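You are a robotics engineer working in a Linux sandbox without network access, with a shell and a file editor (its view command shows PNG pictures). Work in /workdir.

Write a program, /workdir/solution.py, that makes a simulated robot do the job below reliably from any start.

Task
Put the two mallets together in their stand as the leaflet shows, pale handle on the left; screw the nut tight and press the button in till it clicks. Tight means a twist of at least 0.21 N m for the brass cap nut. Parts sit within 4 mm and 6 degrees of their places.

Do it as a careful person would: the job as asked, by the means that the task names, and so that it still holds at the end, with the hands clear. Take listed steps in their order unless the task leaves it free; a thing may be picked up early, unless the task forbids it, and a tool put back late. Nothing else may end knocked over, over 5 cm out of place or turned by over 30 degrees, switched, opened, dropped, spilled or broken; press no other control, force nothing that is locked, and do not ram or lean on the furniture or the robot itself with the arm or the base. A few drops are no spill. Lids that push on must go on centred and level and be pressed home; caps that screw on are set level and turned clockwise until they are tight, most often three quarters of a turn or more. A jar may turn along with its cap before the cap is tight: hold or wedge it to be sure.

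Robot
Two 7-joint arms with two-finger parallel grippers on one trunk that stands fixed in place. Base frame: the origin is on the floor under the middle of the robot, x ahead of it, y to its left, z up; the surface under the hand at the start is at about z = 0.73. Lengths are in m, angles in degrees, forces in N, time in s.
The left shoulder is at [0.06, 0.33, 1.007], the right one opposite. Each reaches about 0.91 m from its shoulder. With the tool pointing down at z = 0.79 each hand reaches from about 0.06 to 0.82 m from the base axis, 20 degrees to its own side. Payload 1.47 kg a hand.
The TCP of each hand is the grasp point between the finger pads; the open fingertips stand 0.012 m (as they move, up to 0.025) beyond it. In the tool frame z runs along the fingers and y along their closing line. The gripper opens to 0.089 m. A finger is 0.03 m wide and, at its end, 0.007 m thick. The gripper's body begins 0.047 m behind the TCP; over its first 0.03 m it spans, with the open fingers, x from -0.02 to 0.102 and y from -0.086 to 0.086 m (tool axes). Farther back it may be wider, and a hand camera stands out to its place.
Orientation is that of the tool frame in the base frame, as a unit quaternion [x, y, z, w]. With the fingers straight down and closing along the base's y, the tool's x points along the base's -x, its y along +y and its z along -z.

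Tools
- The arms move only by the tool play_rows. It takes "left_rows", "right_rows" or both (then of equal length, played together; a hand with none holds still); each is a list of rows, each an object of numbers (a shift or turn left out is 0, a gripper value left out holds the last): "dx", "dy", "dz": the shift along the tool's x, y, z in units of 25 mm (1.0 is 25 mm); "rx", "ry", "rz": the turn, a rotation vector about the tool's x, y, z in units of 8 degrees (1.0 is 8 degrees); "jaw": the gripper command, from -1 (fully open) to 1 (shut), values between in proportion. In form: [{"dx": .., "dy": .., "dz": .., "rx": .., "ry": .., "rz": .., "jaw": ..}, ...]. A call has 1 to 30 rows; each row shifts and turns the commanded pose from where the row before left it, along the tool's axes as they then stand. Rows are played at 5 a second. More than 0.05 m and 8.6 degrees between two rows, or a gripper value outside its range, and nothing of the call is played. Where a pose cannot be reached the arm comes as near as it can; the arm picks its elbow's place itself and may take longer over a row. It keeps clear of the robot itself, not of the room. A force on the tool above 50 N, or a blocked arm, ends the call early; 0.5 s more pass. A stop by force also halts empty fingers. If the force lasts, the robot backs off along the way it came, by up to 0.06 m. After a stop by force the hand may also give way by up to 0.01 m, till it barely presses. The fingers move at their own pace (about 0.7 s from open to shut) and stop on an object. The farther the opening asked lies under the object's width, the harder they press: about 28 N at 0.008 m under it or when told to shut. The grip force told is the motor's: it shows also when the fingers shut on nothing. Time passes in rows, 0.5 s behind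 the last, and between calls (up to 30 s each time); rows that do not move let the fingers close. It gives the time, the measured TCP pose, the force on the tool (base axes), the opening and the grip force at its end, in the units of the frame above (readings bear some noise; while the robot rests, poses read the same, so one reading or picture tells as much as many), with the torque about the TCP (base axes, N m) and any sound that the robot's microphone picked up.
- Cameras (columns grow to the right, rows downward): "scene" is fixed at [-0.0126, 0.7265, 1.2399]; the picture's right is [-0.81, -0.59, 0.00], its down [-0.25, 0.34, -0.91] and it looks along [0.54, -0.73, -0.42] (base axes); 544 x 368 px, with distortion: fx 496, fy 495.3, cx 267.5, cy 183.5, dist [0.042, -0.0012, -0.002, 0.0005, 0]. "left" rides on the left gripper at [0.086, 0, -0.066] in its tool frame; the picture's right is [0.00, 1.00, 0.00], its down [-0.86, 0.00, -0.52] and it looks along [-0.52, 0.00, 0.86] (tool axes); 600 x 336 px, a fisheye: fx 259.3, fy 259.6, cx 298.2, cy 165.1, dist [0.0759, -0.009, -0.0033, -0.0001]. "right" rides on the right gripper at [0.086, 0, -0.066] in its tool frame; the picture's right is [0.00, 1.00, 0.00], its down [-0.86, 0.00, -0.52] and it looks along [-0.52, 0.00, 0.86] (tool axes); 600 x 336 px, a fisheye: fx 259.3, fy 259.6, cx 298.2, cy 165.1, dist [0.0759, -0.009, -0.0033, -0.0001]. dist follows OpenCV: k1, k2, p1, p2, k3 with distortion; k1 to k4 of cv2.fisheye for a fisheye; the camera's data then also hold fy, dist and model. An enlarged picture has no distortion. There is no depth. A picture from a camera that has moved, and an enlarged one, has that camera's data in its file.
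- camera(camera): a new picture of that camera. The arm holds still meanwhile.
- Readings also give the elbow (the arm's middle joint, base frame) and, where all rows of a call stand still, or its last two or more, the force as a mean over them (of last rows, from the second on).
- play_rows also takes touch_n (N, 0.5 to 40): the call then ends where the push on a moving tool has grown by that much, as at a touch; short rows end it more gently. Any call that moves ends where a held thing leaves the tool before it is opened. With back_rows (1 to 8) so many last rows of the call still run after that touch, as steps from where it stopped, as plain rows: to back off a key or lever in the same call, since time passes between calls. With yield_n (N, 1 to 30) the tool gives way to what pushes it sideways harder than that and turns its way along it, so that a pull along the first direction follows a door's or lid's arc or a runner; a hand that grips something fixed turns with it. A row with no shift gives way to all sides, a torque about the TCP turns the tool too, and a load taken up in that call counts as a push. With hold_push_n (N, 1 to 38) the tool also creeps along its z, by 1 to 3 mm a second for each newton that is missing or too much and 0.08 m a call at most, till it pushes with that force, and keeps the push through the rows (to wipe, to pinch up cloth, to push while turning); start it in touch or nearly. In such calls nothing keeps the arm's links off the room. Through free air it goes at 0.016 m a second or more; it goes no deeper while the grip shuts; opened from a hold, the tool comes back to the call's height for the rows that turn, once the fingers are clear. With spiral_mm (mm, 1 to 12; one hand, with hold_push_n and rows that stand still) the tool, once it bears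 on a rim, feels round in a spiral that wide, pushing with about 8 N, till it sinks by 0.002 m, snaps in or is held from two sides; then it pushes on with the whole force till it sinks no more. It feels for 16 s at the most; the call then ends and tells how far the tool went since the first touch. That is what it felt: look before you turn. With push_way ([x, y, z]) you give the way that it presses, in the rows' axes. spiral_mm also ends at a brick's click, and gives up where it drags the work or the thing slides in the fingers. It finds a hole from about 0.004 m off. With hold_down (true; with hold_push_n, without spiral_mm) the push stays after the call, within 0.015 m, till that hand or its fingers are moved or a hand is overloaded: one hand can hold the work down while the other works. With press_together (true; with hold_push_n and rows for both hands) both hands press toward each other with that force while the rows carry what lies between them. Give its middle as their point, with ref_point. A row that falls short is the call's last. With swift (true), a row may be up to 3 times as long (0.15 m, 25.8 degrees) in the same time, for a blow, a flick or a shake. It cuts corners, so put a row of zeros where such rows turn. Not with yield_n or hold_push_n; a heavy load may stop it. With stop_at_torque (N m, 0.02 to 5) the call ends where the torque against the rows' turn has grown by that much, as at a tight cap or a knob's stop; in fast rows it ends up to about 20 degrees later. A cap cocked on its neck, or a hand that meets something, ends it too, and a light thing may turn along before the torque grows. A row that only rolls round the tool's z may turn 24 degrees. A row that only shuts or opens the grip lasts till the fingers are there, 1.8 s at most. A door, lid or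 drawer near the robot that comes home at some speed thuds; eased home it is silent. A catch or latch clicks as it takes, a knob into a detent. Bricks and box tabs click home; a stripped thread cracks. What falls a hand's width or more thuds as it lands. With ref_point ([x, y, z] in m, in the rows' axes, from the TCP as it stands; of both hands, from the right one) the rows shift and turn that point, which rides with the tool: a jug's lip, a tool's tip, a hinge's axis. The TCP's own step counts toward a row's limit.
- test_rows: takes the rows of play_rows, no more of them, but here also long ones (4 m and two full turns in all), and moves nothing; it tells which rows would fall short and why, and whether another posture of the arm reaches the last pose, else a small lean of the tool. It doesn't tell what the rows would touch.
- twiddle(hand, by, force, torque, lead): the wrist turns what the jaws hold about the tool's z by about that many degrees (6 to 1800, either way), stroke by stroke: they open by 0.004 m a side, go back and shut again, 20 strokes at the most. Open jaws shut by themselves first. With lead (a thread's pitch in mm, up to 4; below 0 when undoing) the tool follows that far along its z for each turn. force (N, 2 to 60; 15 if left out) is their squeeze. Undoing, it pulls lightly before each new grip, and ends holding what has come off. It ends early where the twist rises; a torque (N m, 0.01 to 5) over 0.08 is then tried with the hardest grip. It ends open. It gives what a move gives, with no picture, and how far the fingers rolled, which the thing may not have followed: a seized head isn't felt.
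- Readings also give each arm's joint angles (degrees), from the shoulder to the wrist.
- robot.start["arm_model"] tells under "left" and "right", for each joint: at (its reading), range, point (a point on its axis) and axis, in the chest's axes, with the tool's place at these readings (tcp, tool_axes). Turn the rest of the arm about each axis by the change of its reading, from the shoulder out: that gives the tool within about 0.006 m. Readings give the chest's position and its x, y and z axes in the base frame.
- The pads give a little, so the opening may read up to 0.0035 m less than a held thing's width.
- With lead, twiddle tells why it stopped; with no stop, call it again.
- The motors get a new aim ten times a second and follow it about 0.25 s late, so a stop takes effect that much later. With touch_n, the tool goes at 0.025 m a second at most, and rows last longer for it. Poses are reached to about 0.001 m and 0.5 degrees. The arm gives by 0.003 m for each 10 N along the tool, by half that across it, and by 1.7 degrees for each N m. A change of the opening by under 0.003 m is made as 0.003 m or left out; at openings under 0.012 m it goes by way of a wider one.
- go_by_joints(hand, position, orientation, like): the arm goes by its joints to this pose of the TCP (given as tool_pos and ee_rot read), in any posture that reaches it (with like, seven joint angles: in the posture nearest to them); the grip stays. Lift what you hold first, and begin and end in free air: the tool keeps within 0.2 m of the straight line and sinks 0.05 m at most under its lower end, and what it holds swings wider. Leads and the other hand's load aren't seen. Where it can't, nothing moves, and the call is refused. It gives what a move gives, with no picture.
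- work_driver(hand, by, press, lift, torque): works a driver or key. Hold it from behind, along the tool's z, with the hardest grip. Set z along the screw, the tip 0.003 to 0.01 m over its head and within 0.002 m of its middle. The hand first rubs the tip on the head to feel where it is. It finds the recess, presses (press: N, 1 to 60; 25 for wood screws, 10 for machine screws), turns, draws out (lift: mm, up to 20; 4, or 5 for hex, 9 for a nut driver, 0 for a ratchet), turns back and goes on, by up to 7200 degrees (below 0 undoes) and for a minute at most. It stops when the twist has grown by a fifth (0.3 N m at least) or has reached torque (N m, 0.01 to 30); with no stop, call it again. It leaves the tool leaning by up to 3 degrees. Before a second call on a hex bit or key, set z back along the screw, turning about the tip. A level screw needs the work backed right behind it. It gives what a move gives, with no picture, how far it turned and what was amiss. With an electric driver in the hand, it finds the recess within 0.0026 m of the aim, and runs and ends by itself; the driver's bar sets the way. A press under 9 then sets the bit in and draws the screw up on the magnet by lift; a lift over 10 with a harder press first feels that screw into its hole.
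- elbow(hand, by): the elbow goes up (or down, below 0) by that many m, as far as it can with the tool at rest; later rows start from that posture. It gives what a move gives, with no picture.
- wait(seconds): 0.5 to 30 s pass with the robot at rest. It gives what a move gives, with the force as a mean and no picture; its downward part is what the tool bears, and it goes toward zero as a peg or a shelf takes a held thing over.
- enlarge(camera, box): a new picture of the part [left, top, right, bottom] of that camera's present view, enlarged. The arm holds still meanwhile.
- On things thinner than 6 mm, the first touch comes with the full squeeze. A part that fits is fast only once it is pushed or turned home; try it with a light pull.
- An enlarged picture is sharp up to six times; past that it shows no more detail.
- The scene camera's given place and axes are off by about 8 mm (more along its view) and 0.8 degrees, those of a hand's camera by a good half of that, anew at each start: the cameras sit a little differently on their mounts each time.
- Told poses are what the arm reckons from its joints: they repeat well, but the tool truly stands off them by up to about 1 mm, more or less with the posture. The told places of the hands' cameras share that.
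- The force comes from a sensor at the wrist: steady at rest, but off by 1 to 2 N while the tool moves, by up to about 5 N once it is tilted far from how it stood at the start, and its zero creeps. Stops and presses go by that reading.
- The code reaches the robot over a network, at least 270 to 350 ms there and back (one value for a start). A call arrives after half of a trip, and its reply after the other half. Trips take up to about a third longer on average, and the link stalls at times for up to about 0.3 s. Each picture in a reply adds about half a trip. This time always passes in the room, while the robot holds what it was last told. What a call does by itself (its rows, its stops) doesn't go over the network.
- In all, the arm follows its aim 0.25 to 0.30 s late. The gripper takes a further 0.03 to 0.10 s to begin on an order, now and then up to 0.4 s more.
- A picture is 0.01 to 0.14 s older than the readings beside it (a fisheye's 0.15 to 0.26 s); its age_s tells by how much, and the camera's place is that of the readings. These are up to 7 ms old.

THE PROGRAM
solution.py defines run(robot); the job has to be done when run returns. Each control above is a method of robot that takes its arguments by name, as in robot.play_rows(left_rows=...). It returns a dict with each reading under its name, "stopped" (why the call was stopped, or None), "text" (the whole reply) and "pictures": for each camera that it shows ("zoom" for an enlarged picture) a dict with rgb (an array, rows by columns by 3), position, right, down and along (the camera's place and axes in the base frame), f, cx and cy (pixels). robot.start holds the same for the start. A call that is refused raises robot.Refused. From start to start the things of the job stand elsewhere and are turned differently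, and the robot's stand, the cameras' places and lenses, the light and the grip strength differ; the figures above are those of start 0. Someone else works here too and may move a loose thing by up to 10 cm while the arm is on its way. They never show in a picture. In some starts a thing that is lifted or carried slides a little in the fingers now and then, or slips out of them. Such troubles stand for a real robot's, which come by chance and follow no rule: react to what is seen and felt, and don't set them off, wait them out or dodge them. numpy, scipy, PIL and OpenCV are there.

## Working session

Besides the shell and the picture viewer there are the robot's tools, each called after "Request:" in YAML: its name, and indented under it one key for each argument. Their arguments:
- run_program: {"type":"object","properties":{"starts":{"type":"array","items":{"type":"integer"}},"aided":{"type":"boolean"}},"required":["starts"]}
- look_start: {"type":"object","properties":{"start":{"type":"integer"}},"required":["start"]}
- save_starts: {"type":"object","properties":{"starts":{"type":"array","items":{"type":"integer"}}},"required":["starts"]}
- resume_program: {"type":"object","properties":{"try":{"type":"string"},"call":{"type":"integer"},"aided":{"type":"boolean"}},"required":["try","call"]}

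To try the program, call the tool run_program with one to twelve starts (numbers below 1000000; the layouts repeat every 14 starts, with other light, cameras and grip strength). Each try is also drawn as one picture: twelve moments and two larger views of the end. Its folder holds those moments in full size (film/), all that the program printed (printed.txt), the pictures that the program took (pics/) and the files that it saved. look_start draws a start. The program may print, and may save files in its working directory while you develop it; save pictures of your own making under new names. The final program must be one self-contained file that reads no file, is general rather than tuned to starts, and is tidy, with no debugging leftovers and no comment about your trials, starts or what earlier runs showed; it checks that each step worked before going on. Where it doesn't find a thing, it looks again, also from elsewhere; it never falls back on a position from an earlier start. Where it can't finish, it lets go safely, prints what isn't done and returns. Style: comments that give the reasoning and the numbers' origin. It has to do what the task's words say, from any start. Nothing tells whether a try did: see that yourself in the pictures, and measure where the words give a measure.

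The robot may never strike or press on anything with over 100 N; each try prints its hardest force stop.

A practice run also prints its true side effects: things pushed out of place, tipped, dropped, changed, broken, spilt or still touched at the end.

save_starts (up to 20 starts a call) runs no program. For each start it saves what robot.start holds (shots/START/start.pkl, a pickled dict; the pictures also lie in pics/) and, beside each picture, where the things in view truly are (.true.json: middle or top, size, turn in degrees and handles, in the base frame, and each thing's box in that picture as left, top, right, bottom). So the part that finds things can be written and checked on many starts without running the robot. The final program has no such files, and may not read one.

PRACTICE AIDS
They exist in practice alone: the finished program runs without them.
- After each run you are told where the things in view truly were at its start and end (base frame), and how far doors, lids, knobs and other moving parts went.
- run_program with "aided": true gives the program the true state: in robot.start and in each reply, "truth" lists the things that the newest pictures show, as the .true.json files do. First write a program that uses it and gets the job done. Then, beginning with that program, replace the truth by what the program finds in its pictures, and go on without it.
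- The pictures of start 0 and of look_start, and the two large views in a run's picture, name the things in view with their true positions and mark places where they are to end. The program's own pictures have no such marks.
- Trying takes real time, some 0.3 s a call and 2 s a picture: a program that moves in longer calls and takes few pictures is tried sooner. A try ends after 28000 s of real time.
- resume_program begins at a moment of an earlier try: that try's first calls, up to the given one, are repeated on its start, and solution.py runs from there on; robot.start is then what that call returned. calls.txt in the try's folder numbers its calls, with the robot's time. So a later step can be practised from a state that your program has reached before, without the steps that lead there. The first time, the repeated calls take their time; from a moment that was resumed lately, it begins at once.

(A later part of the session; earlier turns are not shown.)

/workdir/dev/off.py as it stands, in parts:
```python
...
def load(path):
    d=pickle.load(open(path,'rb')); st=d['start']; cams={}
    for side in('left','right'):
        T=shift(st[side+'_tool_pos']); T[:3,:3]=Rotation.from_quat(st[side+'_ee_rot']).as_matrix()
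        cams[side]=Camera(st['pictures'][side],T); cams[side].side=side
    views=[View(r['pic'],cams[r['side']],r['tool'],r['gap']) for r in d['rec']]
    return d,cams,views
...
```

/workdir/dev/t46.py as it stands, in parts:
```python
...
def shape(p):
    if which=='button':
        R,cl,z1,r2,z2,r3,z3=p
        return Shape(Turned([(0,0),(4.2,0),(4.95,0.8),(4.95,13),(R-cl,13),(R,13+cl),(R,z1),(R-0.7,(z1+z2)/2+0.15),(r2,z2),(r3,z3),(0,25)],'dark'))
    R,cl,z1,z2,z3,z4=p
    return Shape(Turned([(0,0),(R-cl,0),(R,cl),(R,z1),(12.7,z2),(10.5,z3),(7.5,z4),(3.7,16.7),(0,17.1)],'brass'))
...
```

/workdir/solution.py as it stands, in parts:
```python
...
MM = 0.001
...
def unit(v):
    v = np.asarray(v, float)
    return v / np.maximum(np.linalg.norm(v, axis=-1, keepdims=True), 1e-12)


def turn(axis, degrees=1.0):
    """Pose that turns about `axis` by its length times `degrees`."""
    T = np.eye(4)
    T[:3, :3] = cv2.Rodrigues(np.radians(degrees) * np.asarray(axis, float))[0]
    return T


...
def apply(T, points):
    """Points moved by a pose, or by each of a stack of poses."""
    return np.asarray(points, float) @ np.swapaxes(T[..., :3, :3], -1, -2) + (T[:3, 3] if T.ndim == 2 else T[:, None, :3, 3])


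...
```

Request:
run_program:
  starts: [158,159,160,161,162,163,164,165,166,167,168,169]

```text
start 158: the program ran to its end; ended at 793 s after 285 calls; force stops 0; side effects: none; picture: runs/042_start158/film.png
truly, at the start (base frame, m): pale studded handle middle [0.532, 0.348, 0.758], turned -91.0 degrees; brass ferrule middle [0.621, -0.121, 0.757], turned -114.0 degrees; dark tapered head middle [0.713, -0.173, 0.767], turned -48.0 degrees; brown bored handle middle [0.514, 0.418, 0.758], turned -91.0 degrees; brass ferrule middle [0.6, -0.167, 0.757], turned -114.0 degrees; pale cross head middle [0.459, -0.022, 0.753], turned 65.0 degrees; brass cap nut middle [0.581, -0.21, 0.758], turned -114.0 degrees; dark wooden button middle [0.546, 0.012, 0.742], turned 24.0 degrees; fittings block middle [0.591, -0.187, 0.74], turned -114.0 degrees; pale segment middle [0.475, -0.469, 0.741], turned -80.0 degrees; handle cradle middle [0.493, 0.383, 0.741], turned -91.0 degrees; pale segment middle [0.547, -0.469, 0.741], turned -82.0 degrees
truly, at the end (base frame, m): pale studded handle middle [0.625, 0.179, 0.847], turned -20.0 degrees; brass ferrule middle [0.625, 0.179, 0.865], turned 117.0 degrees; dark tapered head middle [0.626, 0.179, 0.909], turned -150.0 degrees; brown bored handle middle [0.625, 0.06, 0.828], turned -45.0 degrees; brass ferrule middle [0.625, 0.06, 0.865], turned -116.0 degrees; pale cross head middle [0.625, 0.06, 0.895], turned 90.0 degrees; brass cap nut middle [0.625, 0.179, 0.955], turned -120.0 degrees; dark wooden button middle [0.625, 0.06, 0.918], turned 24.0 degrees; handle cradle middle [0.493, 0.383, 0.741], turned -91.0 degrees; pale segment middle [0.475, -0.469, 0.741], turned -80.0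 degrees; pale segment middle [0.547, -0.469, 0.741], turned -82.0 degrees; pale segment middle [0.475, -0.547, 0.741], turned -106.0 degrees; red segment middle [0.547, -0.547, 0.741], turned -115.0 degrees; dark segment middle [0.475, -0.625, 0.741], turned -91.0 degrees; fittings block middle [0.591, -0.187, 0.74], turned -114.0 degrees
Both mallets stand assembled; the nut is tight, the button in.
calls 285 time 792.5 cpu 140

start 159: the program ran to its end; ended at 920 s after 316 calls; force stops 0; side effects: none; picture: runs/042_start159/film.png
truly, at the start (base frame, m): pale studded handle middle [0.598, 0.279, 0.758], turned -116.0 degrees; brass ferrule middle [0.665, -0.222, 0.757], turned -100.0 degrees; dark tapered head middle [0.739, 0.036, 0.767], turned -174.0 degrees; brown bored handle middle [0.612, 0.35, 0.758], turned -116.0 degrees; brass ferrule middle [0.656, -0.271, 0.757], turned -100.0 degrees; pale cross head middle [0.538, -0.093, 0.753], turned -37.0 degrees; brass cap nut middle [0.648, -0.317, 0.758], turned -100.0 degrees; dark wooden button middle [0.499, -0.413, 0.742], turned 35.0 degrees; fittings block middle [0.653, -0.292, 0.74], turned -100.0 degrees; pale segment middle [0.525, -0.569, 0.741], turned -80.0 degrees; pale segment middle [0.597, -0.569, 0.741], turned -82.0 degrees; handle cradle middle [0.578, 0.328, 0.741], turned -116.0 degrees; pale segment middle [0.525, -0.647, 0.741], turned -106.0 degrees; red segment middle [0.597, -0.647, 0.741], turned -115.0 degrees
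truly, at the end (base frame, m): pale studded handle middle [0.675, 0.079, 0.847], turned 148.0 degrees; brass ferrule middle [0.675, 0.079, 0.865], turned 30.0 degrees; dark tapered head middle [0.675, 0.079, 0.909], turned 11.0 degrees; brown bored handle middle [0.675, -0.04, 0.828], turned -121.0 degrees; brass ferrule middle [0.675, -0.04, 0.865], turned -102.0 degrees; pale cross head middle [0.675, -0.04, 0.895], turned 90.0 degrees; brass cap nut middle [0.675, 0.079, 0.955], turned 108.0 degrees; dark wooden button middle [0.675, -0.04, 0.918], turned 35.0 degrees; handle cradle middle [0.578, 0.328, 0.741], turned -116.0 degrees; pale segment middle [0.525, -0.569, 0.741], turned -80.0 degrees; fittings block middle [0.653, -0.292, 0.74], turned -100.0 degrees; pale segment middle [0.597, -0.569, 0.741], turned -82.0 degrees
Both mallets stand assembled; the nut is tight, the button in.
calls 316 time 919.7 cpu 163

start 160: the program ran to its end; ended at 910 s after 324 calls; force stops 0; side effects: none; picture: runs/042_start160/film.png
truly, at the start (base frame, m): pale studded handle middle [0.693, 0.235, 0.758], turned -121.0 degrees; brass ferrule middle [0.619, -0.212, 0.757], turned -107.0 degrees; dark tapered head middle [0.555, -0.067, 0.767], turned 78.0 degrees; brown bored handle middle [0.713, 0.305, 0.758], turned -121.0 degrees; brass ferrule middle [0.604, -0.259, 0.757], turned -107.0 degrees; pale cross head middle [0.487, -0.318, 0.753], turned 99.0 degrees; brass cap nut middle [0.59, -0.304, 0.758], turned -107.0 degrees; dark wooden button middle [0.658, -0.102, 0.75], turned -86.0 degrees; fittings block middle [0.598, -0.28, 0.74], turned -107.0 degrees; handle cradle middle [0.677, 0.286, 0.741], turned -121.0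 degrees
truly, at the end (base frame, m): pale studded handle middle [0.675, 0.079, 0.847], turned 179.0 degrees; brass ferrule middle [0.675, 0.079, 0.865], turned 146.0 degrees; dark tapered head middle [0.675, 0.079, 0.909], turned 32.0 degrees; brown bored handle middle [0.675, -0.04, 0.828], turned -121.0 degrees; brass ferrule middle [0.675, -0.04, 0.865], turned -107.0 degrees; pale cross head middle [0.675, -0.04, 0.895], turned -90.0 degrees; brass cap nut middle [0.675, 0.079, 0.955], turned -109.0 degrees; dark wooden button middle [0.675, -0.04, 0.918], turned -86.0 degrees; fittings block middle [0.598, -0.28, 0.74], turned -107.0 degrees; pale segment middle [0.525, -0.569, 0.741], turned -80.0 degrees; pale segment middle [0.597, -0.569, 0.741], turned -82.0 degrees
Both mallets stand assembled; the nut is tight, the button in.
calls 324 time 910.0 cpu 158

start 161: the program ran to its end; ended at 824 s after 305 calls; force stops 0; side effects: none; picture: runs/042_start161/film.png
truly, at the start (base frame, m): pale studded handle middle [0.558, 0.259, 0.758], turned -90.0 degrees; brass ferrule middle [0.457, -0.059, 0.757], turned -72.0 degrees; dark tapered head middle [0.606, -0.137, 0.767], turned 38.0 degrees; brown bored handle middle [0.539, 0.329, 0.758], turned -90.0 degrees; brass ferrule middle [0.473, -0.107, 0.757], turned -72.0 degrees; pale cross head middle [0.744, -0.256, 0.753], turned 79.0 degrees; brass cap nut middle [0.487, -0.151, 0.758], turned -72.0 degrees; dark wooden button middle [0.573, -0.014, 0.742], turned -10.0 degrees; fittings block middle [0.479, -0.128, 0.74], turned -72.0 degrees; handle cradle middle [0.519, 0.294, 0.741], turned -90.0 degrees
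truly, at the end (base frame, m): pale studded handle middle [0.625, 0.129, 0.847], turned -43.0 degrees; brass ferrule middle [0.625, 0.01, 0.865], turned -73.0 degrees; dark tapered head middle [0.625, 0.129, 0.909], turned -3.0 degrees; brown bored handle middle [0.625, 0.01, 0.828], turned -46.0 degrees; brass ferrule middle [0.625, 0.129, 0.865], turned -112.0 degrees; pale cross head middle [0.626, 0.01, 0.895], turned 89.0 degrees; brass cap nut middle [0.625, 0.129, 0.955], turned -96.0 degrees; dark wooden button middle [0.625, 0.01, 0.918], turned -11.0 degrees; handle cradle middle [0.519, 0.294, 0.741], turned -90.0 degrees; pale segment middle [0.475, -0.519, 0.741], turned -80.0 degrees; pale segment middle [0.547, -0.519, 0.741], turned -82.0 degrees; fittings block middle [0.479, -0.128, 0.74], turned -72.0 degrees; pale segment middle [0.475, -0.597, 0.741], turned -106.0 degrees; red segment middle [0.547, -0.597, 0.741], turned -115.0 degrees
Both mallets stand assembled; the nut is tight, the button in.
calls 304 time 824.2 cpu 149

start 162: the program ran to its end; ended at 875 s after 310 calls; force stops 0; side effects: none; picture: runs/042_start162/film.png
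truly, at the start (base frame, m): pale studded handle middle [0.602, 0.343, 0.758], turned -60.0 degrees; brass ferrule middle [0.559, -0.004, 0.757], turned -85.0 degrees; dark tapered head middle [0.774, 0.1, 0.767], turned 27.0 degrees; brown bored handle middle [0.551, 0.395, 0.758], turned -60.0 degrees; brass ferrule middle [0.563, -0.054, 0.757], turned -85.0 degrees; pale cross head middle [0.577, -0.251, 0.753], turned 9.0 degrees; brass cap nut middle [0.568, -0.1, 0.758], turned -85.0 degrees; dark wooden button middle [0.479, -0.088, 0.742], turned -103.0 degrees; handle cradle middle [0.551, 0.354, 0.741], turned -60.0 degrees; fittings block middle [0.565, -0.076, 0.74], turned -85.0 degrees
truly, at the end (base frame, m): pale studded handle middle [0.676, 0.23, 0.847], turned 166.0 degrees; brass ferrule middle [0.675, 0.11, 0.865], turned -90.0 degrees; dark tapered head middle [0.676, 0.23, 0.909], turned -73.0 degrees; brown bored handle middle [0.675, 0.11, 0.828], turned -45.0 degrees; brass ferrule middle [0.676, 0.23, 0.865], turned 95.0 degrees; pale cross head middle [0.675, 0.11, 0.895], turned 90.0 degrees; brass cap nut middle [0.675, 0.23, 0.955], turned -109.0 degrees; dark wooden button middle [0.675, 0.11, 0.918], turned -114.0 degrees; pale segment middle [0.525, -0.419, 0.741], turned -80.0 degrees; handle cradle middle [0.551, 0.354, 0.741], turned -60.0 degrees; pale segment middle [0.525, -0.497, 0.741], turned -106.0 degrees; pale segment middle [0.597, -0.419, 0.741], turned -82.0 degrees; dark segment middle [0.525, -0.575, 0.741], turned -91.0 degrees; red segment middle [0.597, -0.497, 0.741], turned -115.0 degrees
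Setback: the first ferrule slipped out of the fingers.
Both mallets stand assembled; the nut is tight, the button in.
calls 310 time 875.3 cpu 164

start 163: the program ran to its end; ended at 849 s after 308 calls; force stops 0; side effects: none; picture: runs/042_start163/film.png
truly, at the start (base frame, m): pale studded handle middle [0.554, 0.187, 0.758], turned -86.0 degrees; brass ferrule middle [0.459, -0.202, 0.757], turned -94.0 degrees; dark tapered head middle [0.502, 0.034, 0.767], turned 136.0 degrees; brown bored handle middle [0.531, 0.256, 0.758], turned -86.0 degrees; brass ferrule middle [0.456, -0.252, 0.757], turned -94.0 degrees; pale cross head middle [0.762, -0.355, 0.753], turned -97.0 degrees; brass cap nut middle [0.453, -0.299, 0.758], turned -94.0 degrees; dark wooden button middle [0.562, -0.168, 0.742], turned 70.0 degrees; fittings block middle [0.454, -0.274, 0.74], turned -94.0 degrees; handle cradle middle [0.513, 0.219, 0.741], turned -86.0 degrees; pale segment middle [0.547, -0.569, 0.741], turned -82.0 degrees; pale segment middle [0.475, -0.569, 0.741], turned -80.0 degrees; red segment middle [0.547, -0.647, 0.741], turned -115.0 degrees; pale segment middle [0.475, -0.647, 0.741], turned -106.0 degrees
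truly, at the end (base frame, m): pale studded handle middle [0.625, 0.079, 0.847], turned 154.0 degrees; brass ferrule middle [0.625, 0.079, 0.865], turned -88.0 degrees; dark tapered head middle [0.625, 0.079, 0.909], turned 125.0 degrees; brown bored handle middle [0.625, -0.04, 0.828], turned -100.0 degrees; brass ferrule middle [0.625, -0.04, 0.865], turned -104.0 degrees; pale cross head middle [0.625, -0.04, 0.895], turned -91.0 degrees; brass cap nut middle [0.625, 0.079, 0.955], turned -70.0 degrees; dark wooden button middle [0.625, -0.04, 0.918], turned 70.0 degrees; fittings block middle [0.454, -0.274, 0.74], turned -94.0 degrees; handle cradle middle [0.513, 0.219, 0.741], turned -86.0 degrees; pale segment middle [0.475, -0.569, 0.741], turned -80.0 degrees; pale segment middle [0.547, -0.569, 0.741], turned -82.0 degrees; pale segment middle [0.475, -0.647, 0.741], turned -106.0 degrees
Both mallets stand assembled; the nut is tight, the button in.
calls 307 time 848.4 cpu 153

start 164: the program ran to its end; ended at 922 s after 331 calls; force stops 0; side effects: none; picture: runs/042_start164/film.png
truly, at the start (base frame, m): pale studded handle middle [0.469, 0.27, 0.758], turned -89.0 degrees; brass ferrule middle [0.423, 0.032, 0.757], turned -78.0 degrees; dark tapered head middle [0.52, -0.217, 0.767], turned 178.0 degrees; brown bored handle middle [0.449, 0.34, 0.758], turned -89.0 degrees; brass ferrule middle [0.434, -0.017, 0.757], turned -78.0 degrees; pale cross head middle [0.673, -0.293, 0.753], turned 108.0 degrees; brass cap nut middle [0.444, -0.063, 0.758], turned -78.0 degrees; dark wooden button middle [0.56, -0.058, 0.742], turned 131.0 degrees; fittings block middle [0.439, -0.038, 0.74], turned -78.0 degrees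; handle cradle middle [0.429, 0.305, 0.741], turned -89.0 degrees; pale segment middle [0.425, -0.469, 0.741], turned -80.0 degrees; mallet leaflet middle [0.728, 0.035, 0.863], turned -93.0 degrees; pale segment middle [0.497, -0.469, 0.741], turned -82.0 degrees
truly, at the end (base frame, m): pale studded handle middle [0.575, 0.179, 0.847], turned -28.0 degrees; brass ferrule middle [0.575, 0.179, 0.865], turned 156.0 degrees; dark tapered head middle [0.575, 0.179, 0.909], turned 107.0 degrees; brown bored handle middle [0.575, 0.06, 0.828], turned -30.0 degrees; brass ferrule middle [0.575, 0.06, 0.865], turned -92.0 degrees; pale cross head middle [0.575, 0.06, 0.895], turned -89.0 degrees; brass cap nut middle [0.575, 0.179, 0.955], turned -97.0 degrees; dark wooden button middle [0.575, 0.06, 0.918], turned 132.0 degrees; handle cradle middle [0.429, 0.305, 0.741], turned -89.0 degrees; pale segment middle [0.425, -0.469, 0.741], turned -80.0 degrees; pale segment middle [0.497, -0.469, 0.741], turned -82.0 degrees; pale segment middle [0.425, -0.547, 0.741], turned -106.0 degrees; red segment middle [0.497, -0.547, 0.741], turned -115.0 degrees; dark segment middle [0.425, -0.625, 0.741], turned -91.0 degrees; pale segment middle [0.497, -0.625, 0.741], turned -108.0 degrees
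Setback: the second ferrule slipped out of the fingers.
Both mallets stand assembled; the nut is tight, the button in.
calls 331 time 921.6 cpu 183

start 165: the program ran to its end; ended at 860 s after 297 calls; force stops 0; side effects: none; picture: runs/042_start165/film.png
truly, at the start (base frame, m): pale studded handle middle [0.593, 0.417, 0.758], turned -117.0 degrees; brass ferrule middle [0.568, -0.058, 0.757], turned -107.0 degrees; dark tapered head middle [0.679, -0.174, 0.767], turned 178.0 degrees; brown bored handle middle [0.607, 0.488, 0.758], turned -117.0 degrees; brass ferrule middle [0.553, -0.105, 0.757], turned -107.0 degrees; pale cross head middle [0.807, -0.155, 0.753], turned -86.0 degrees; brass cap nut middle [0.539, -0.15, 0.758], turned -107.0 degrees; dark wooden button middle [0.65, -0.081, 0.742], turned -59.0 degrees; fittings block middle [0.547, -0.126, 0.74], turned -107.0 degrees; pale segment middle [0.525, -0.419, 0.741], turned -80.0 degrees; pale segment middle [0.597, -0.419, 0.741], turned -82.0 degrees; pale segment middle [0.525, -0.497, 0.741], turned -106.0 degrees
truly, at the end (base frame, m): pale studded handle middle [0.675, 0.229, 0.847], turned 125.0 degrees; brass ferrule middle [0.675, 0.11, 0.865], turned -106.0 degrees; dark tapered head middle [0.675, 0.229, 0.909], turned 8.0 degrees; brown bored handle middle [0.675, 0.11, 0.828], turned -45.0 degrees; brass ferrule middle [0.675, 0.229, 0.865], turned 57.0 degrees; pale cross head middle [0.675, 0.11, 0.895], turned 90.0 degrees; brass cap nut middle [0.675, 0.229, 0.955], turned -172.0 degrees; dark wooden button middle [0.675, 0.11, 0.918], turned -59.0 degrees; pale segment middle [0.525, -0.419, 0.741], turned -80.0 degrees; pale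 segment middle [0.525, -0.497, 0.741], turned -106.0 degrees; pale segment middle [0.597, -0.419, 0.741], turned -82.0 degrees; handle cradle middle [0.574, 0.466, 0.741], turned -117.0 degrees; dark segment middle [0.525, -0.575, 0.741], turned -91.0 degrees; red segment middle [0.597, -0.497, 0.741], turned -115.0 degrees; fittings block middle [0.547, -0.126, 0.74], turned -107.0 degrees
Both mallets stand assembled; the nut is tight, the button in.
calls 296 time 860.3 cpu 167

start 166: the program ran to its end; ended at 1001 s after 351 calls; force stops 0; side effects: none; picture: runs/042_start166/film.png
truly, at the start (base frame, m): pale studded handle middle [0.711, 0.357, 0.758], turned -83.0 degrees; brass ferrule middle [0.584, -0.062, 0.757], turned -96.0 degrees; dark tapered head middle [0.54, 0.102, 0.767], turned -89.0 degrees; brown bored handle middle [0.684, 0.424, 0.758], turned -83.0 degrees; brass ferrule middle [0.579, -0.111, 0.757], turned -96.0 degrees; pale cross head middle [0.837, -0.152, 0.753], turned -37.0 degrees; brass cap nut middle [0.575, -0.158, 0.758], turned -96.0 degrees; dark wooden button middle [0.81, -0.017, 0.742], turned -1.0 degrees; handle cradle middle [0.668, 0.387, 0.741], turned -83.0 degrees; fittings block middle [0.577, -0.133, 0.74], turned -96.0 degrees
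truly, at the end (base frame, m): pale studded handle middle [0.725, 0.23, 0.847], turned -9.0 degrees; brass ferrule middle [0.725, 0.231, 0.865], turned 51.0 degrees; dark tapered head middle [0.725, 0.231, 0.909], turned -66.0 degrees; brown bored handle middle [0.725, 0.11, 0.828], turned -105.0 degrees; brass ferrule middle [0.725, 0.11, 0.865], turned -20.0 degrees; pale cross head middle [0.725, 0.11, 0.895], turned 89.0 degrees; brass cap nut middle [0.725, 0.23, 0.955], turned 4.0 degrees; dark wooden button middle [0.725, 0.11, 0.918], turned 0.0 degrees; pale segment middle [0.575, -0.419, 0.741], turned -80.0 degrees; pale segment middle [0.575, -0.497, 0.741], turned -106.0 degrees; pale segment middle [0.647, -0.419, 0.741], turned -82.0 degrees; dark segment middle [0.575, -0.575, 0.741], turned -91.0 degrees; fittings block middle [0.577, -0.133, 0.74], turned -96.0 degrees; handle cradle middle [0.668, 0.387, 0.741], turned -83.0 degrees; red segment middle [0.647, -0.497, 0.741], turned -115.0 degrees
Setback: the first ferrule slipped out of the fingers.
Both mallets stand assembled; the nut is tight, the button in.
calls 351 time 1000.3 cpu 180

start 167: the program ran to its end; ended at 763 s after 265 calls; force stops 0; side effects: none; picture: runs/042_start167/film.png
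truly, at the start (base frame, m): pale studded handle middle [0.579, 0.322, 0.758], turned -79.0 degrees; brass ferrule middle [0.483, -0.138, 0.757], turned -73.0 degrees; dark tapered head middle [0.459, 0.158, 0.767], turned 172.0 degrees; brown bored handle middle [0.547, 0.387, 0.758], turned -79.0 degrees; brass ferrule middle [0.497, -0.186, 0.757], turned -73.0 degrees; pale cross head middle [0.642, -0.172, 0.753], turned -20.0 degrees; brass cap nut middle [0.51, -0.231, 0.758], turned -73.0 degrees; dark wooden button middle [0.493, -0.035, 0.742], turned 112.0 degrees; fittings block middle [0.503, -0.207, 0.74], turned -73.0 degrees; handle cradle middle [0.534, 0.349, 0.741], turned -79.0 degrees; pale segment middle [0.425, -0.469, 0.741], turned -80.0 degrees; pale segment middle [0.497, -0.469, 0.741], turned -82.0 degrees; mallet leaflet middle [0.822, 0.118, 0.863], turned -89.0 degrees
truly, at the end (base frame, m): pale studded handle middle [0.575, 0.18, 0.847], turned -32.0 degrees; brass ferrule middle [0.576, 0.18, 0.865], turned 145.0 degrees; dark tapered head middle [0.576, 0.18, 0.909], turned 29.0 degrees; brown bored handle middle [0.575, 0.06, 0.828], turned -31.0 degrees; brass ferrule middle [0.575, 0.06, 0.865], turned -74.0 degrees; pale cross head middle [0.575, 0.06, 0.895], turned 90.0 degrees; brass cap nut middle [0.575, 0.18, 0.955], turned -101.0 degrees; dark wooden button middle [0.575, 0.06, 0.918], turned 111.0 degrees; pale segment middle [0.425, -0.469, 0.741], turned -80.0 degrees; pale segment middle [0.497, -0.469, 0.741], turned -82.0 degrees; handle cradle middle [0.534, 0.349, 0.741], turned -79.0 degrees; pale segment middle [0.425, -0.547, 0.741], turned -106.0 degrees; fittings block middle [0.503, -0.207,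 0.74], turned -73.0 degrees; red segment middle [0.497, -0.547, 0.741], turned -115.0 degrees; dark segment middle [0.425, -0.625, 0.741], turned -91.0 degrees; pale segment middle [0.497, -0.625, 0.741], turned -108.0 degrees
Both mallets stand assembled; the nut is tight, the button in.
calls 264 time 763.1 cpu 137

start 168: the program ran to its end; ended at 843 s after 292 calls; force stops 0; side effects: none; picture: runs/042_start168/film.png
truly, at the start (base frame, m): pale studded handle middle [0.548, 0.295, 0.758], turned -116.0 degrees; brass ferrule middle [0.52, -0.163, 0.757], turned -85.0 degrees; dark tapered head middle [0.509, -0.011, 0.767], turned -11.0 degrees; brown bored handle middle [0.562, 0.366, 0.758], turned -116.0 degrees; brass ferrule middle [0.525, -0.213, 0.757], turned -85.0 degrees; pale cross head middle [0.691, -0.347, 0.753], turned -173.0 degrees; brass cap nut middle [0.529, -0.26, 0.758], turned -85.0 degrees; dark wooden button middle [0.452, -0.213, 0.742], turned 68.0 degrees; fittings block middle [0.527, -0.235, 0.74], turned -85.0 degrees; mallet leaflet middle [0.792, -0.021, 0.863], turned -96.0 degrees; handle cradle middle [0.528, 0.344, 0.741], turned -116.0 degrees; pale segment middle [0.475, -0.519, 0.741], turned -80.0 degrees; pale segment middle [0.547, -0.519, 0.741], turned -82.0 degrees
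truly, at the end (base frame, m): pale studded handle middle [0.625, 0.13, 0.847], turned -37.0 degrees; brass ferrule middle [0.625, 0.13, 0.865], turned 167.0 degrees; dark tapered head middle [0.625, 0.13, 0.909], turned -122.0 degrees; brown bored handle middle [0.625, 0.01, 0.828], turned -44.0 degrees; brass ferrule middle [0.625, 0.01, 0.865], turned -83.0 degrees; pale cross head middle [0.625, 0.01, 0.895], turned -90.0 degrees; brass cap nut middle [0.625, 0.13, 0.955], turned -120.0 degrees; dark wooden button middle [0.625, 0.01, 0.918], turned 68.0 degrees; handle cradle middle [0.528, 0.344, 0.741], turned -116.0 degrees; pale segment middle [0.475, -0.519, 0.741], turned -80.0 degrees; fittings block middle [0.527, -0.235, 0.74], turned -85.0 degrees; pale segment middle [0.547, -0.519, 0.741], turned -82.0 degrees; pale segment middle [0.475, -0.597, 0.741], turned -106.0 degrees; red segment middle [0.547, -0.597, 0.741], turned -115.0 degrees
Both mallets stand assembled; the nut is tight, the button in.
calls 292 time 843.1 cpu 152

start 169: the program ran to its end; ended at 795 s after 281 calls; force stops 0; side effects: none; picture: runs/042_start169/film.png
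truly, at the start (base frame, m): pale studded handle middle [0.589, 0.324, 0.758], turned -55.0 degrees; brass ferrule middle [0.516, -0.127, 0.757], turned -85.0 degrees; dark tapered head middle [0.444, 0.007, 0.767], turned -95.0 degrees; brown bored handle middle [0.534, 0.37, 0.758], turned -55.0 degrees; brass ferrule middle [0.52, -0.177, 0.757], turned -85.0 degrees; pale cross head middle [0.695, -0.049, 0.753], turned -75.0 degrees; brass cap nut middle [0.524, -0.224, 0.758], turned -85.0 degrees; dark wooden button middle [0.748, -0.169, 0.742], turned -90.0 degrees; fittings block middle [0.522, -0.199, 0.74], turned -85.0 degrees; handle cradle middle [0.537, 0.33, 0.741], turned -55.0 degrees
truly, at the end (base frame, m): pale studded handle middle [0.625, 0.129, 0.847], turned -40.0 degrees; brass ferrule middle [0.625, 0.01, 0.865], turned -85.0 degrees; dark tapered head middle [0.626, 0.129, 0.909], turned -155.0 degrees; brown bored handle middle [0.625, 0.01, 0.828], turned -45.0 degrees; brass ferrule middle [0.626, 0.129, 0.865], turned -137.0 degrees; pale cross head middle [0.625, 0.01, 0.895], turned -90.0 degrees; brass cap nut middle [0.625, 0.129, 0.955], turned -107.0 degrees; dark wooden button middle [0.625, 0.01, 0.918], turned -90.0 degrees; handle cradle middle [0.537, 0.33, 0.741], turned -55.0 degrees; pale segment middle [0.475, -0.519, 0.741], turned -80.0 degrees; fittings block middle [0.522, -0.199, 0.74], turned -85.0 degrees; pale segment middle [0.547, -0.519, 0.741], turned -82.0 degrees; pale segment middle [0.475, -0.597, 0.741], turned -106.0 degrees; red segment middle [0.547, -0.597, 0.741], turned -115.0 degrees
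Both mallets stand assembled; the nut is tight, the button in.
calls 281 time 794.9 cpu 136
```

```bash
cd /workdir/runs; for d in 041_* 042_*; do echo "$d $(grep -c twiddle $d/log.txt) $(grep twiddle $d/log.txt | tail -1 | sed -E 's/.*\} //' | cut -c1-190) | $(grep -c 'EVENT.*snap' $d/log.txt)"; done; grep -i -m3 -A3 "twiddle" 042_start169/calls.txt | cut -c1-400; ls 042_start169 | head -30
```

```text
041_start148 4 [0.6738 0.2302 0.9736]  F [0.1, 0.0, 0.1] M [-0.01, 0.02, 0.0] gap 0.0443 0.0 the twist at the wrist rose to the torque asked for  21.0 | 1
041_start149 4 [0.6232 0.0776 0.9747]  F [-0.8, -0.4, -0.3] M [0.04, -0.12, 0.02] gap 0.0445 0.1 the twist at the wrist rose to the torque asked for  16.0 | 1
041_start150 4 [0.5758 0.176  0.9762]  F [0.1, -0.1, -0.4] M [-0.01, 0.0, -0.04] gap 0.0449 0.1 the twist at the wrist rose to the torque asked for  69.0 | 1
041_start151 0  | 0
041_start152 4 [0.7246 0.2327 0.9768]  F [-0.9, -0.1, 0.1] M [0.01, -0.16, 0.03] gap 0.0443 0.1 the twist at the wrist rose to the torque asked for  40.0 | 1
041_start153 4 [0.575  0.1779 0.9762]  F [-0.2, 0.1, -0.7] M [-0.02, -0.03, 0.0] gap 0.0444 0.0 the twist at the wrist rose to the torque asked for  56.0 | 1
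041_start154 4 [0.6244 0.1281 0.9757]  F [0.0, -0.3, -0.1] M [0.05, 0.0, 0.0] gap 0.0445 0.1 the twist at the wrist rose to the torque asked for  10.0 | 1
041_start155 4 [0.6222 0.1294 0.9756]  F [0.0, -0.2, 0.6] M [0.02, 0.01, 0.0] gap 0.0444 0.0 the twist at the wrist rose to the torque asked for  381.0 | 1
041_start156 4 [0.6776 0.0777 0.9744]  F [-0.3, 0.2, 0.0] M [-0.02, -0.05, -0.01] gap 0.0444 0.1 the twist at the wrist rose to the torque asked for  10.0 | 1
041_start157 4 [0.6253 0.1295 0.9734]  F [-0.3, 0.4, -0.1] M [-0.08, -0.05, 0.0] gap 0.0445 0.1 the twist at the wrist rose to the torque asked for  85.0 | 1
042_start158 4 [0.6251 0.1796 0.9751]  F [-0.3, 0.2, -0.1] M [-0.04, -0.04, -0.01] gap 0.0444 0.0 the twist at the wrist rose to the torque asked for  10.0 | 1
042_start159 4 [0.675  0.0799 0.9759]  F [0.1, 0.3, 0.2] M [-0.05, 0.03, 0.0] gap 0.0445 0.1 the twist at the wrist rose to the torque asked for  163.0 | 1
042_start160 4 [0.6742 0.0797 0.976 ]  F [0.2, -0.2, 0.9] M [0.04, 0.03, 0.0] gap 0.0455 0.0 the twist at the wrist rose to the torque asked for  138.0 | 1
042_start161 4 [0.6248 0.1292 0.9757]  F [-0.2, 0.2, -0.4] M [-0.02, -0.02, 0.02] gap 0.0444 0.0 the twist at the wrist rose to the torque asked for  10.0 | 1
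042_start162 4 [0.6739 0.2289 0.9758]  F [-0.5, -0.2, 0.4] M [0.03, -0.06, -0.01] gap 0.0445 0.1 the twist at the wrist rose to the torque asked for  26.0 | 1
042_start163 4 [0.6262 0.0773 0.9775]  F [0.5, -0.1, 0.0] M [0.0, 0.08, 0.0] gap 0.0443 0.0 the twist at the wrist rose to the torque asked for  20.0 | 1
042_start164 4 [0.5754 0.1786 0.9751]  F [-0.1, 0.0, -1.4] M [-0.01, -0.02, 0.01] gap 0.0445 0.1 the twist at the wrist rose to the torque asked for  10.0 | 1
042_start165 4 [0.6747 0.2308 0.9745]  F [0.2, -0.4, 0.0] M [0.07, 0.02, 0.02] gap 0.0445 0.0 the twist at the wrist rose to the torque asked for  74.0 | 1
042_start166 4 [0.7201 0.2302 0.9746]  F [-0.7, 0.3, 0.2] M [-0.04, -0.08, -0.01] gap 0.0444 0.1 the twist at the wrist rose to the torque asked for  379.0 | 1
042_start167 4 [0.5732 0.1815 0.9763]  F [-0.8, -0.1, 0.5] M [0.04, -0.1, 0.01] gap 0.0445 0.1 the twist at the wrist rose to the torque asked for  41.0 | 1
042_start168 4 [0.6242 0.13   0.9749]  F [-0.1, 0.2, 0.3] M [-0.03, -0.01, 0.01] gap 0.0444 0.0 the twist at the wrist rose to the torque asked for  21.0 | 1
042_start169 4 [0.6238 0.1304 0.9761]  F [0.5, -0.1, 0.1] M [0.01, 0.09, 0.01] gap 0.0444 0.2 the twist at the wrist rose to the torque asked for  20.0 | 1
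191 450.4 s twiddle
192 451.5 s play_rows
193 514.4 s twiddle
194 515.5 s play_rows
195 576.7 s twiddle
196 577.8 s play_rows
197 590.4 s twiddle
198 591.7 s play_rows
calls.txt
film
film.png
log.txt
ov0044.png
ov0056.png
ov0068.png
ov0071.png
ov0079.png
ov0087.png
ov0092.png
ov0104.png
ov0105.png
ov0111.png
ov0114.png
ov0121.png
ov0122.png
ov0132.png
ov0136.png
ov0147.png
ov0148.png
ov0156.png
ov0160.png
ov0171.png
ov0185.png
ov0186.png
ov0201.png
ov0211.png
ov0218.png
ov0219.png
```

View /workdir/runs/042_start169/film.png

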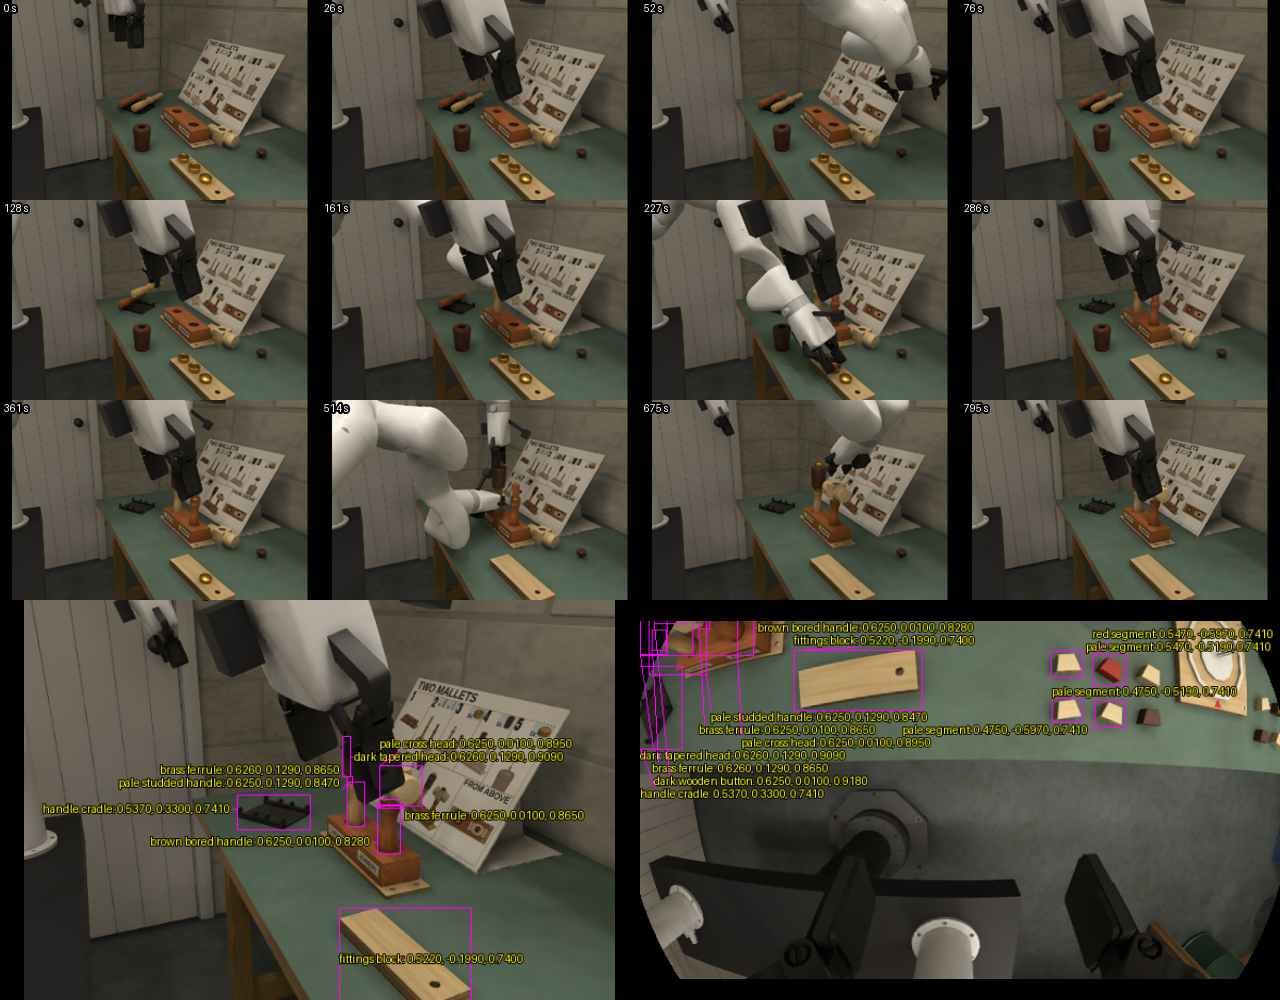

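```bash
cd /workdir; ls | head -40; ls *.png dev/*.png 2>/dev/null | head -30; find . -iname "*leaf*" | head
```

```text
__pycache__
dev
lg.sh
m.png
m2.png
mk.sh
montage.py
pics
pr.sh
runs
shots
solution.py
start0
m.png
m2.png
```

```bash
cd /workdir/dev; cat > t47.py <<'EOF'
# rectify the leaflet's face from the logged pictures of several layouts
import pickle,sys,numpy as np,cv2
exec(open('/workdir/solution.py').read().split('# ---- development logging')[0])
out=[]
for run in sys.argv[1:]:
    d=pickle.load(open(f'/workdir/runs/{run}/rec.pkl','rb')); rec=d['rec']
    pose=rec[-1]['poses']['leaflet']
    ys,zs=np.meshgrid(np.linspace(210,-210,840),np.linspace(297,0,594))
    P=apply(pose@turn(Y,27),np.c_[np.zeros(ys.size),ys.ravel(),zs.ravel()]*MM)
    best=None
    for r in rec:
        p=r['pic']; R=np.array([p['right'],p['down'],p['along']]); c=(P-np.array(p['position']))@R.T
        uv=c[:,:2]/c[:,2:]*p['f']+[p['cx'],p['cy']]; h,w=np.asarray(p['rgb']).shape[:2]
        ok=(c[:,2]>0)&(uv[:,0]>0)&(uv[:,0]<w)&(uv[:,1]>0)&(uv[:,1]<h)
        area=ok.mean()*abs(unit(P.mean(0)-np.array(p['position']))@(pose@turn(Y,27))[:3,0])
        if best is None or area>best[0]: best=(area,uv,p)
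    im=cv2.remap(np.asarray(best[2]['rgb']).astype(np.uint8)[...,::-1],best[1][:,0].reshape(ys.shape).astype(np.float32),best[1][:,1].reshape(ys.shape).astype(np.float32),cv2.INTER_CUBIC)
    out.append(im)
cv2.imwrite('/workdir/m.png',np.vstack([np.hstack(out[:2]),np.hstack(out[2:4])]))
EOF
OMP_NUM_THREADS=1 timeout 500 python3 t47.py 042_start164 042_start168 042_start159 042_start166; ls ../pics | head; ls ../runs/00*/pics | head -20
```

```text
../runs/002_start0/pics:
000_left.json
000_left.png
000_right.json
000_right.png
000_scene.json
000_scene.png
001_zoom.json
001_zoom.png
002_zoom.json
002_zoom.png
003_zoom.json
003_zoom.png
004_zoom.json
004_zoom.png
005_zoom.json
005_zoom.png
006_zoom.json
006_zoom.png
007_zoom.json
```

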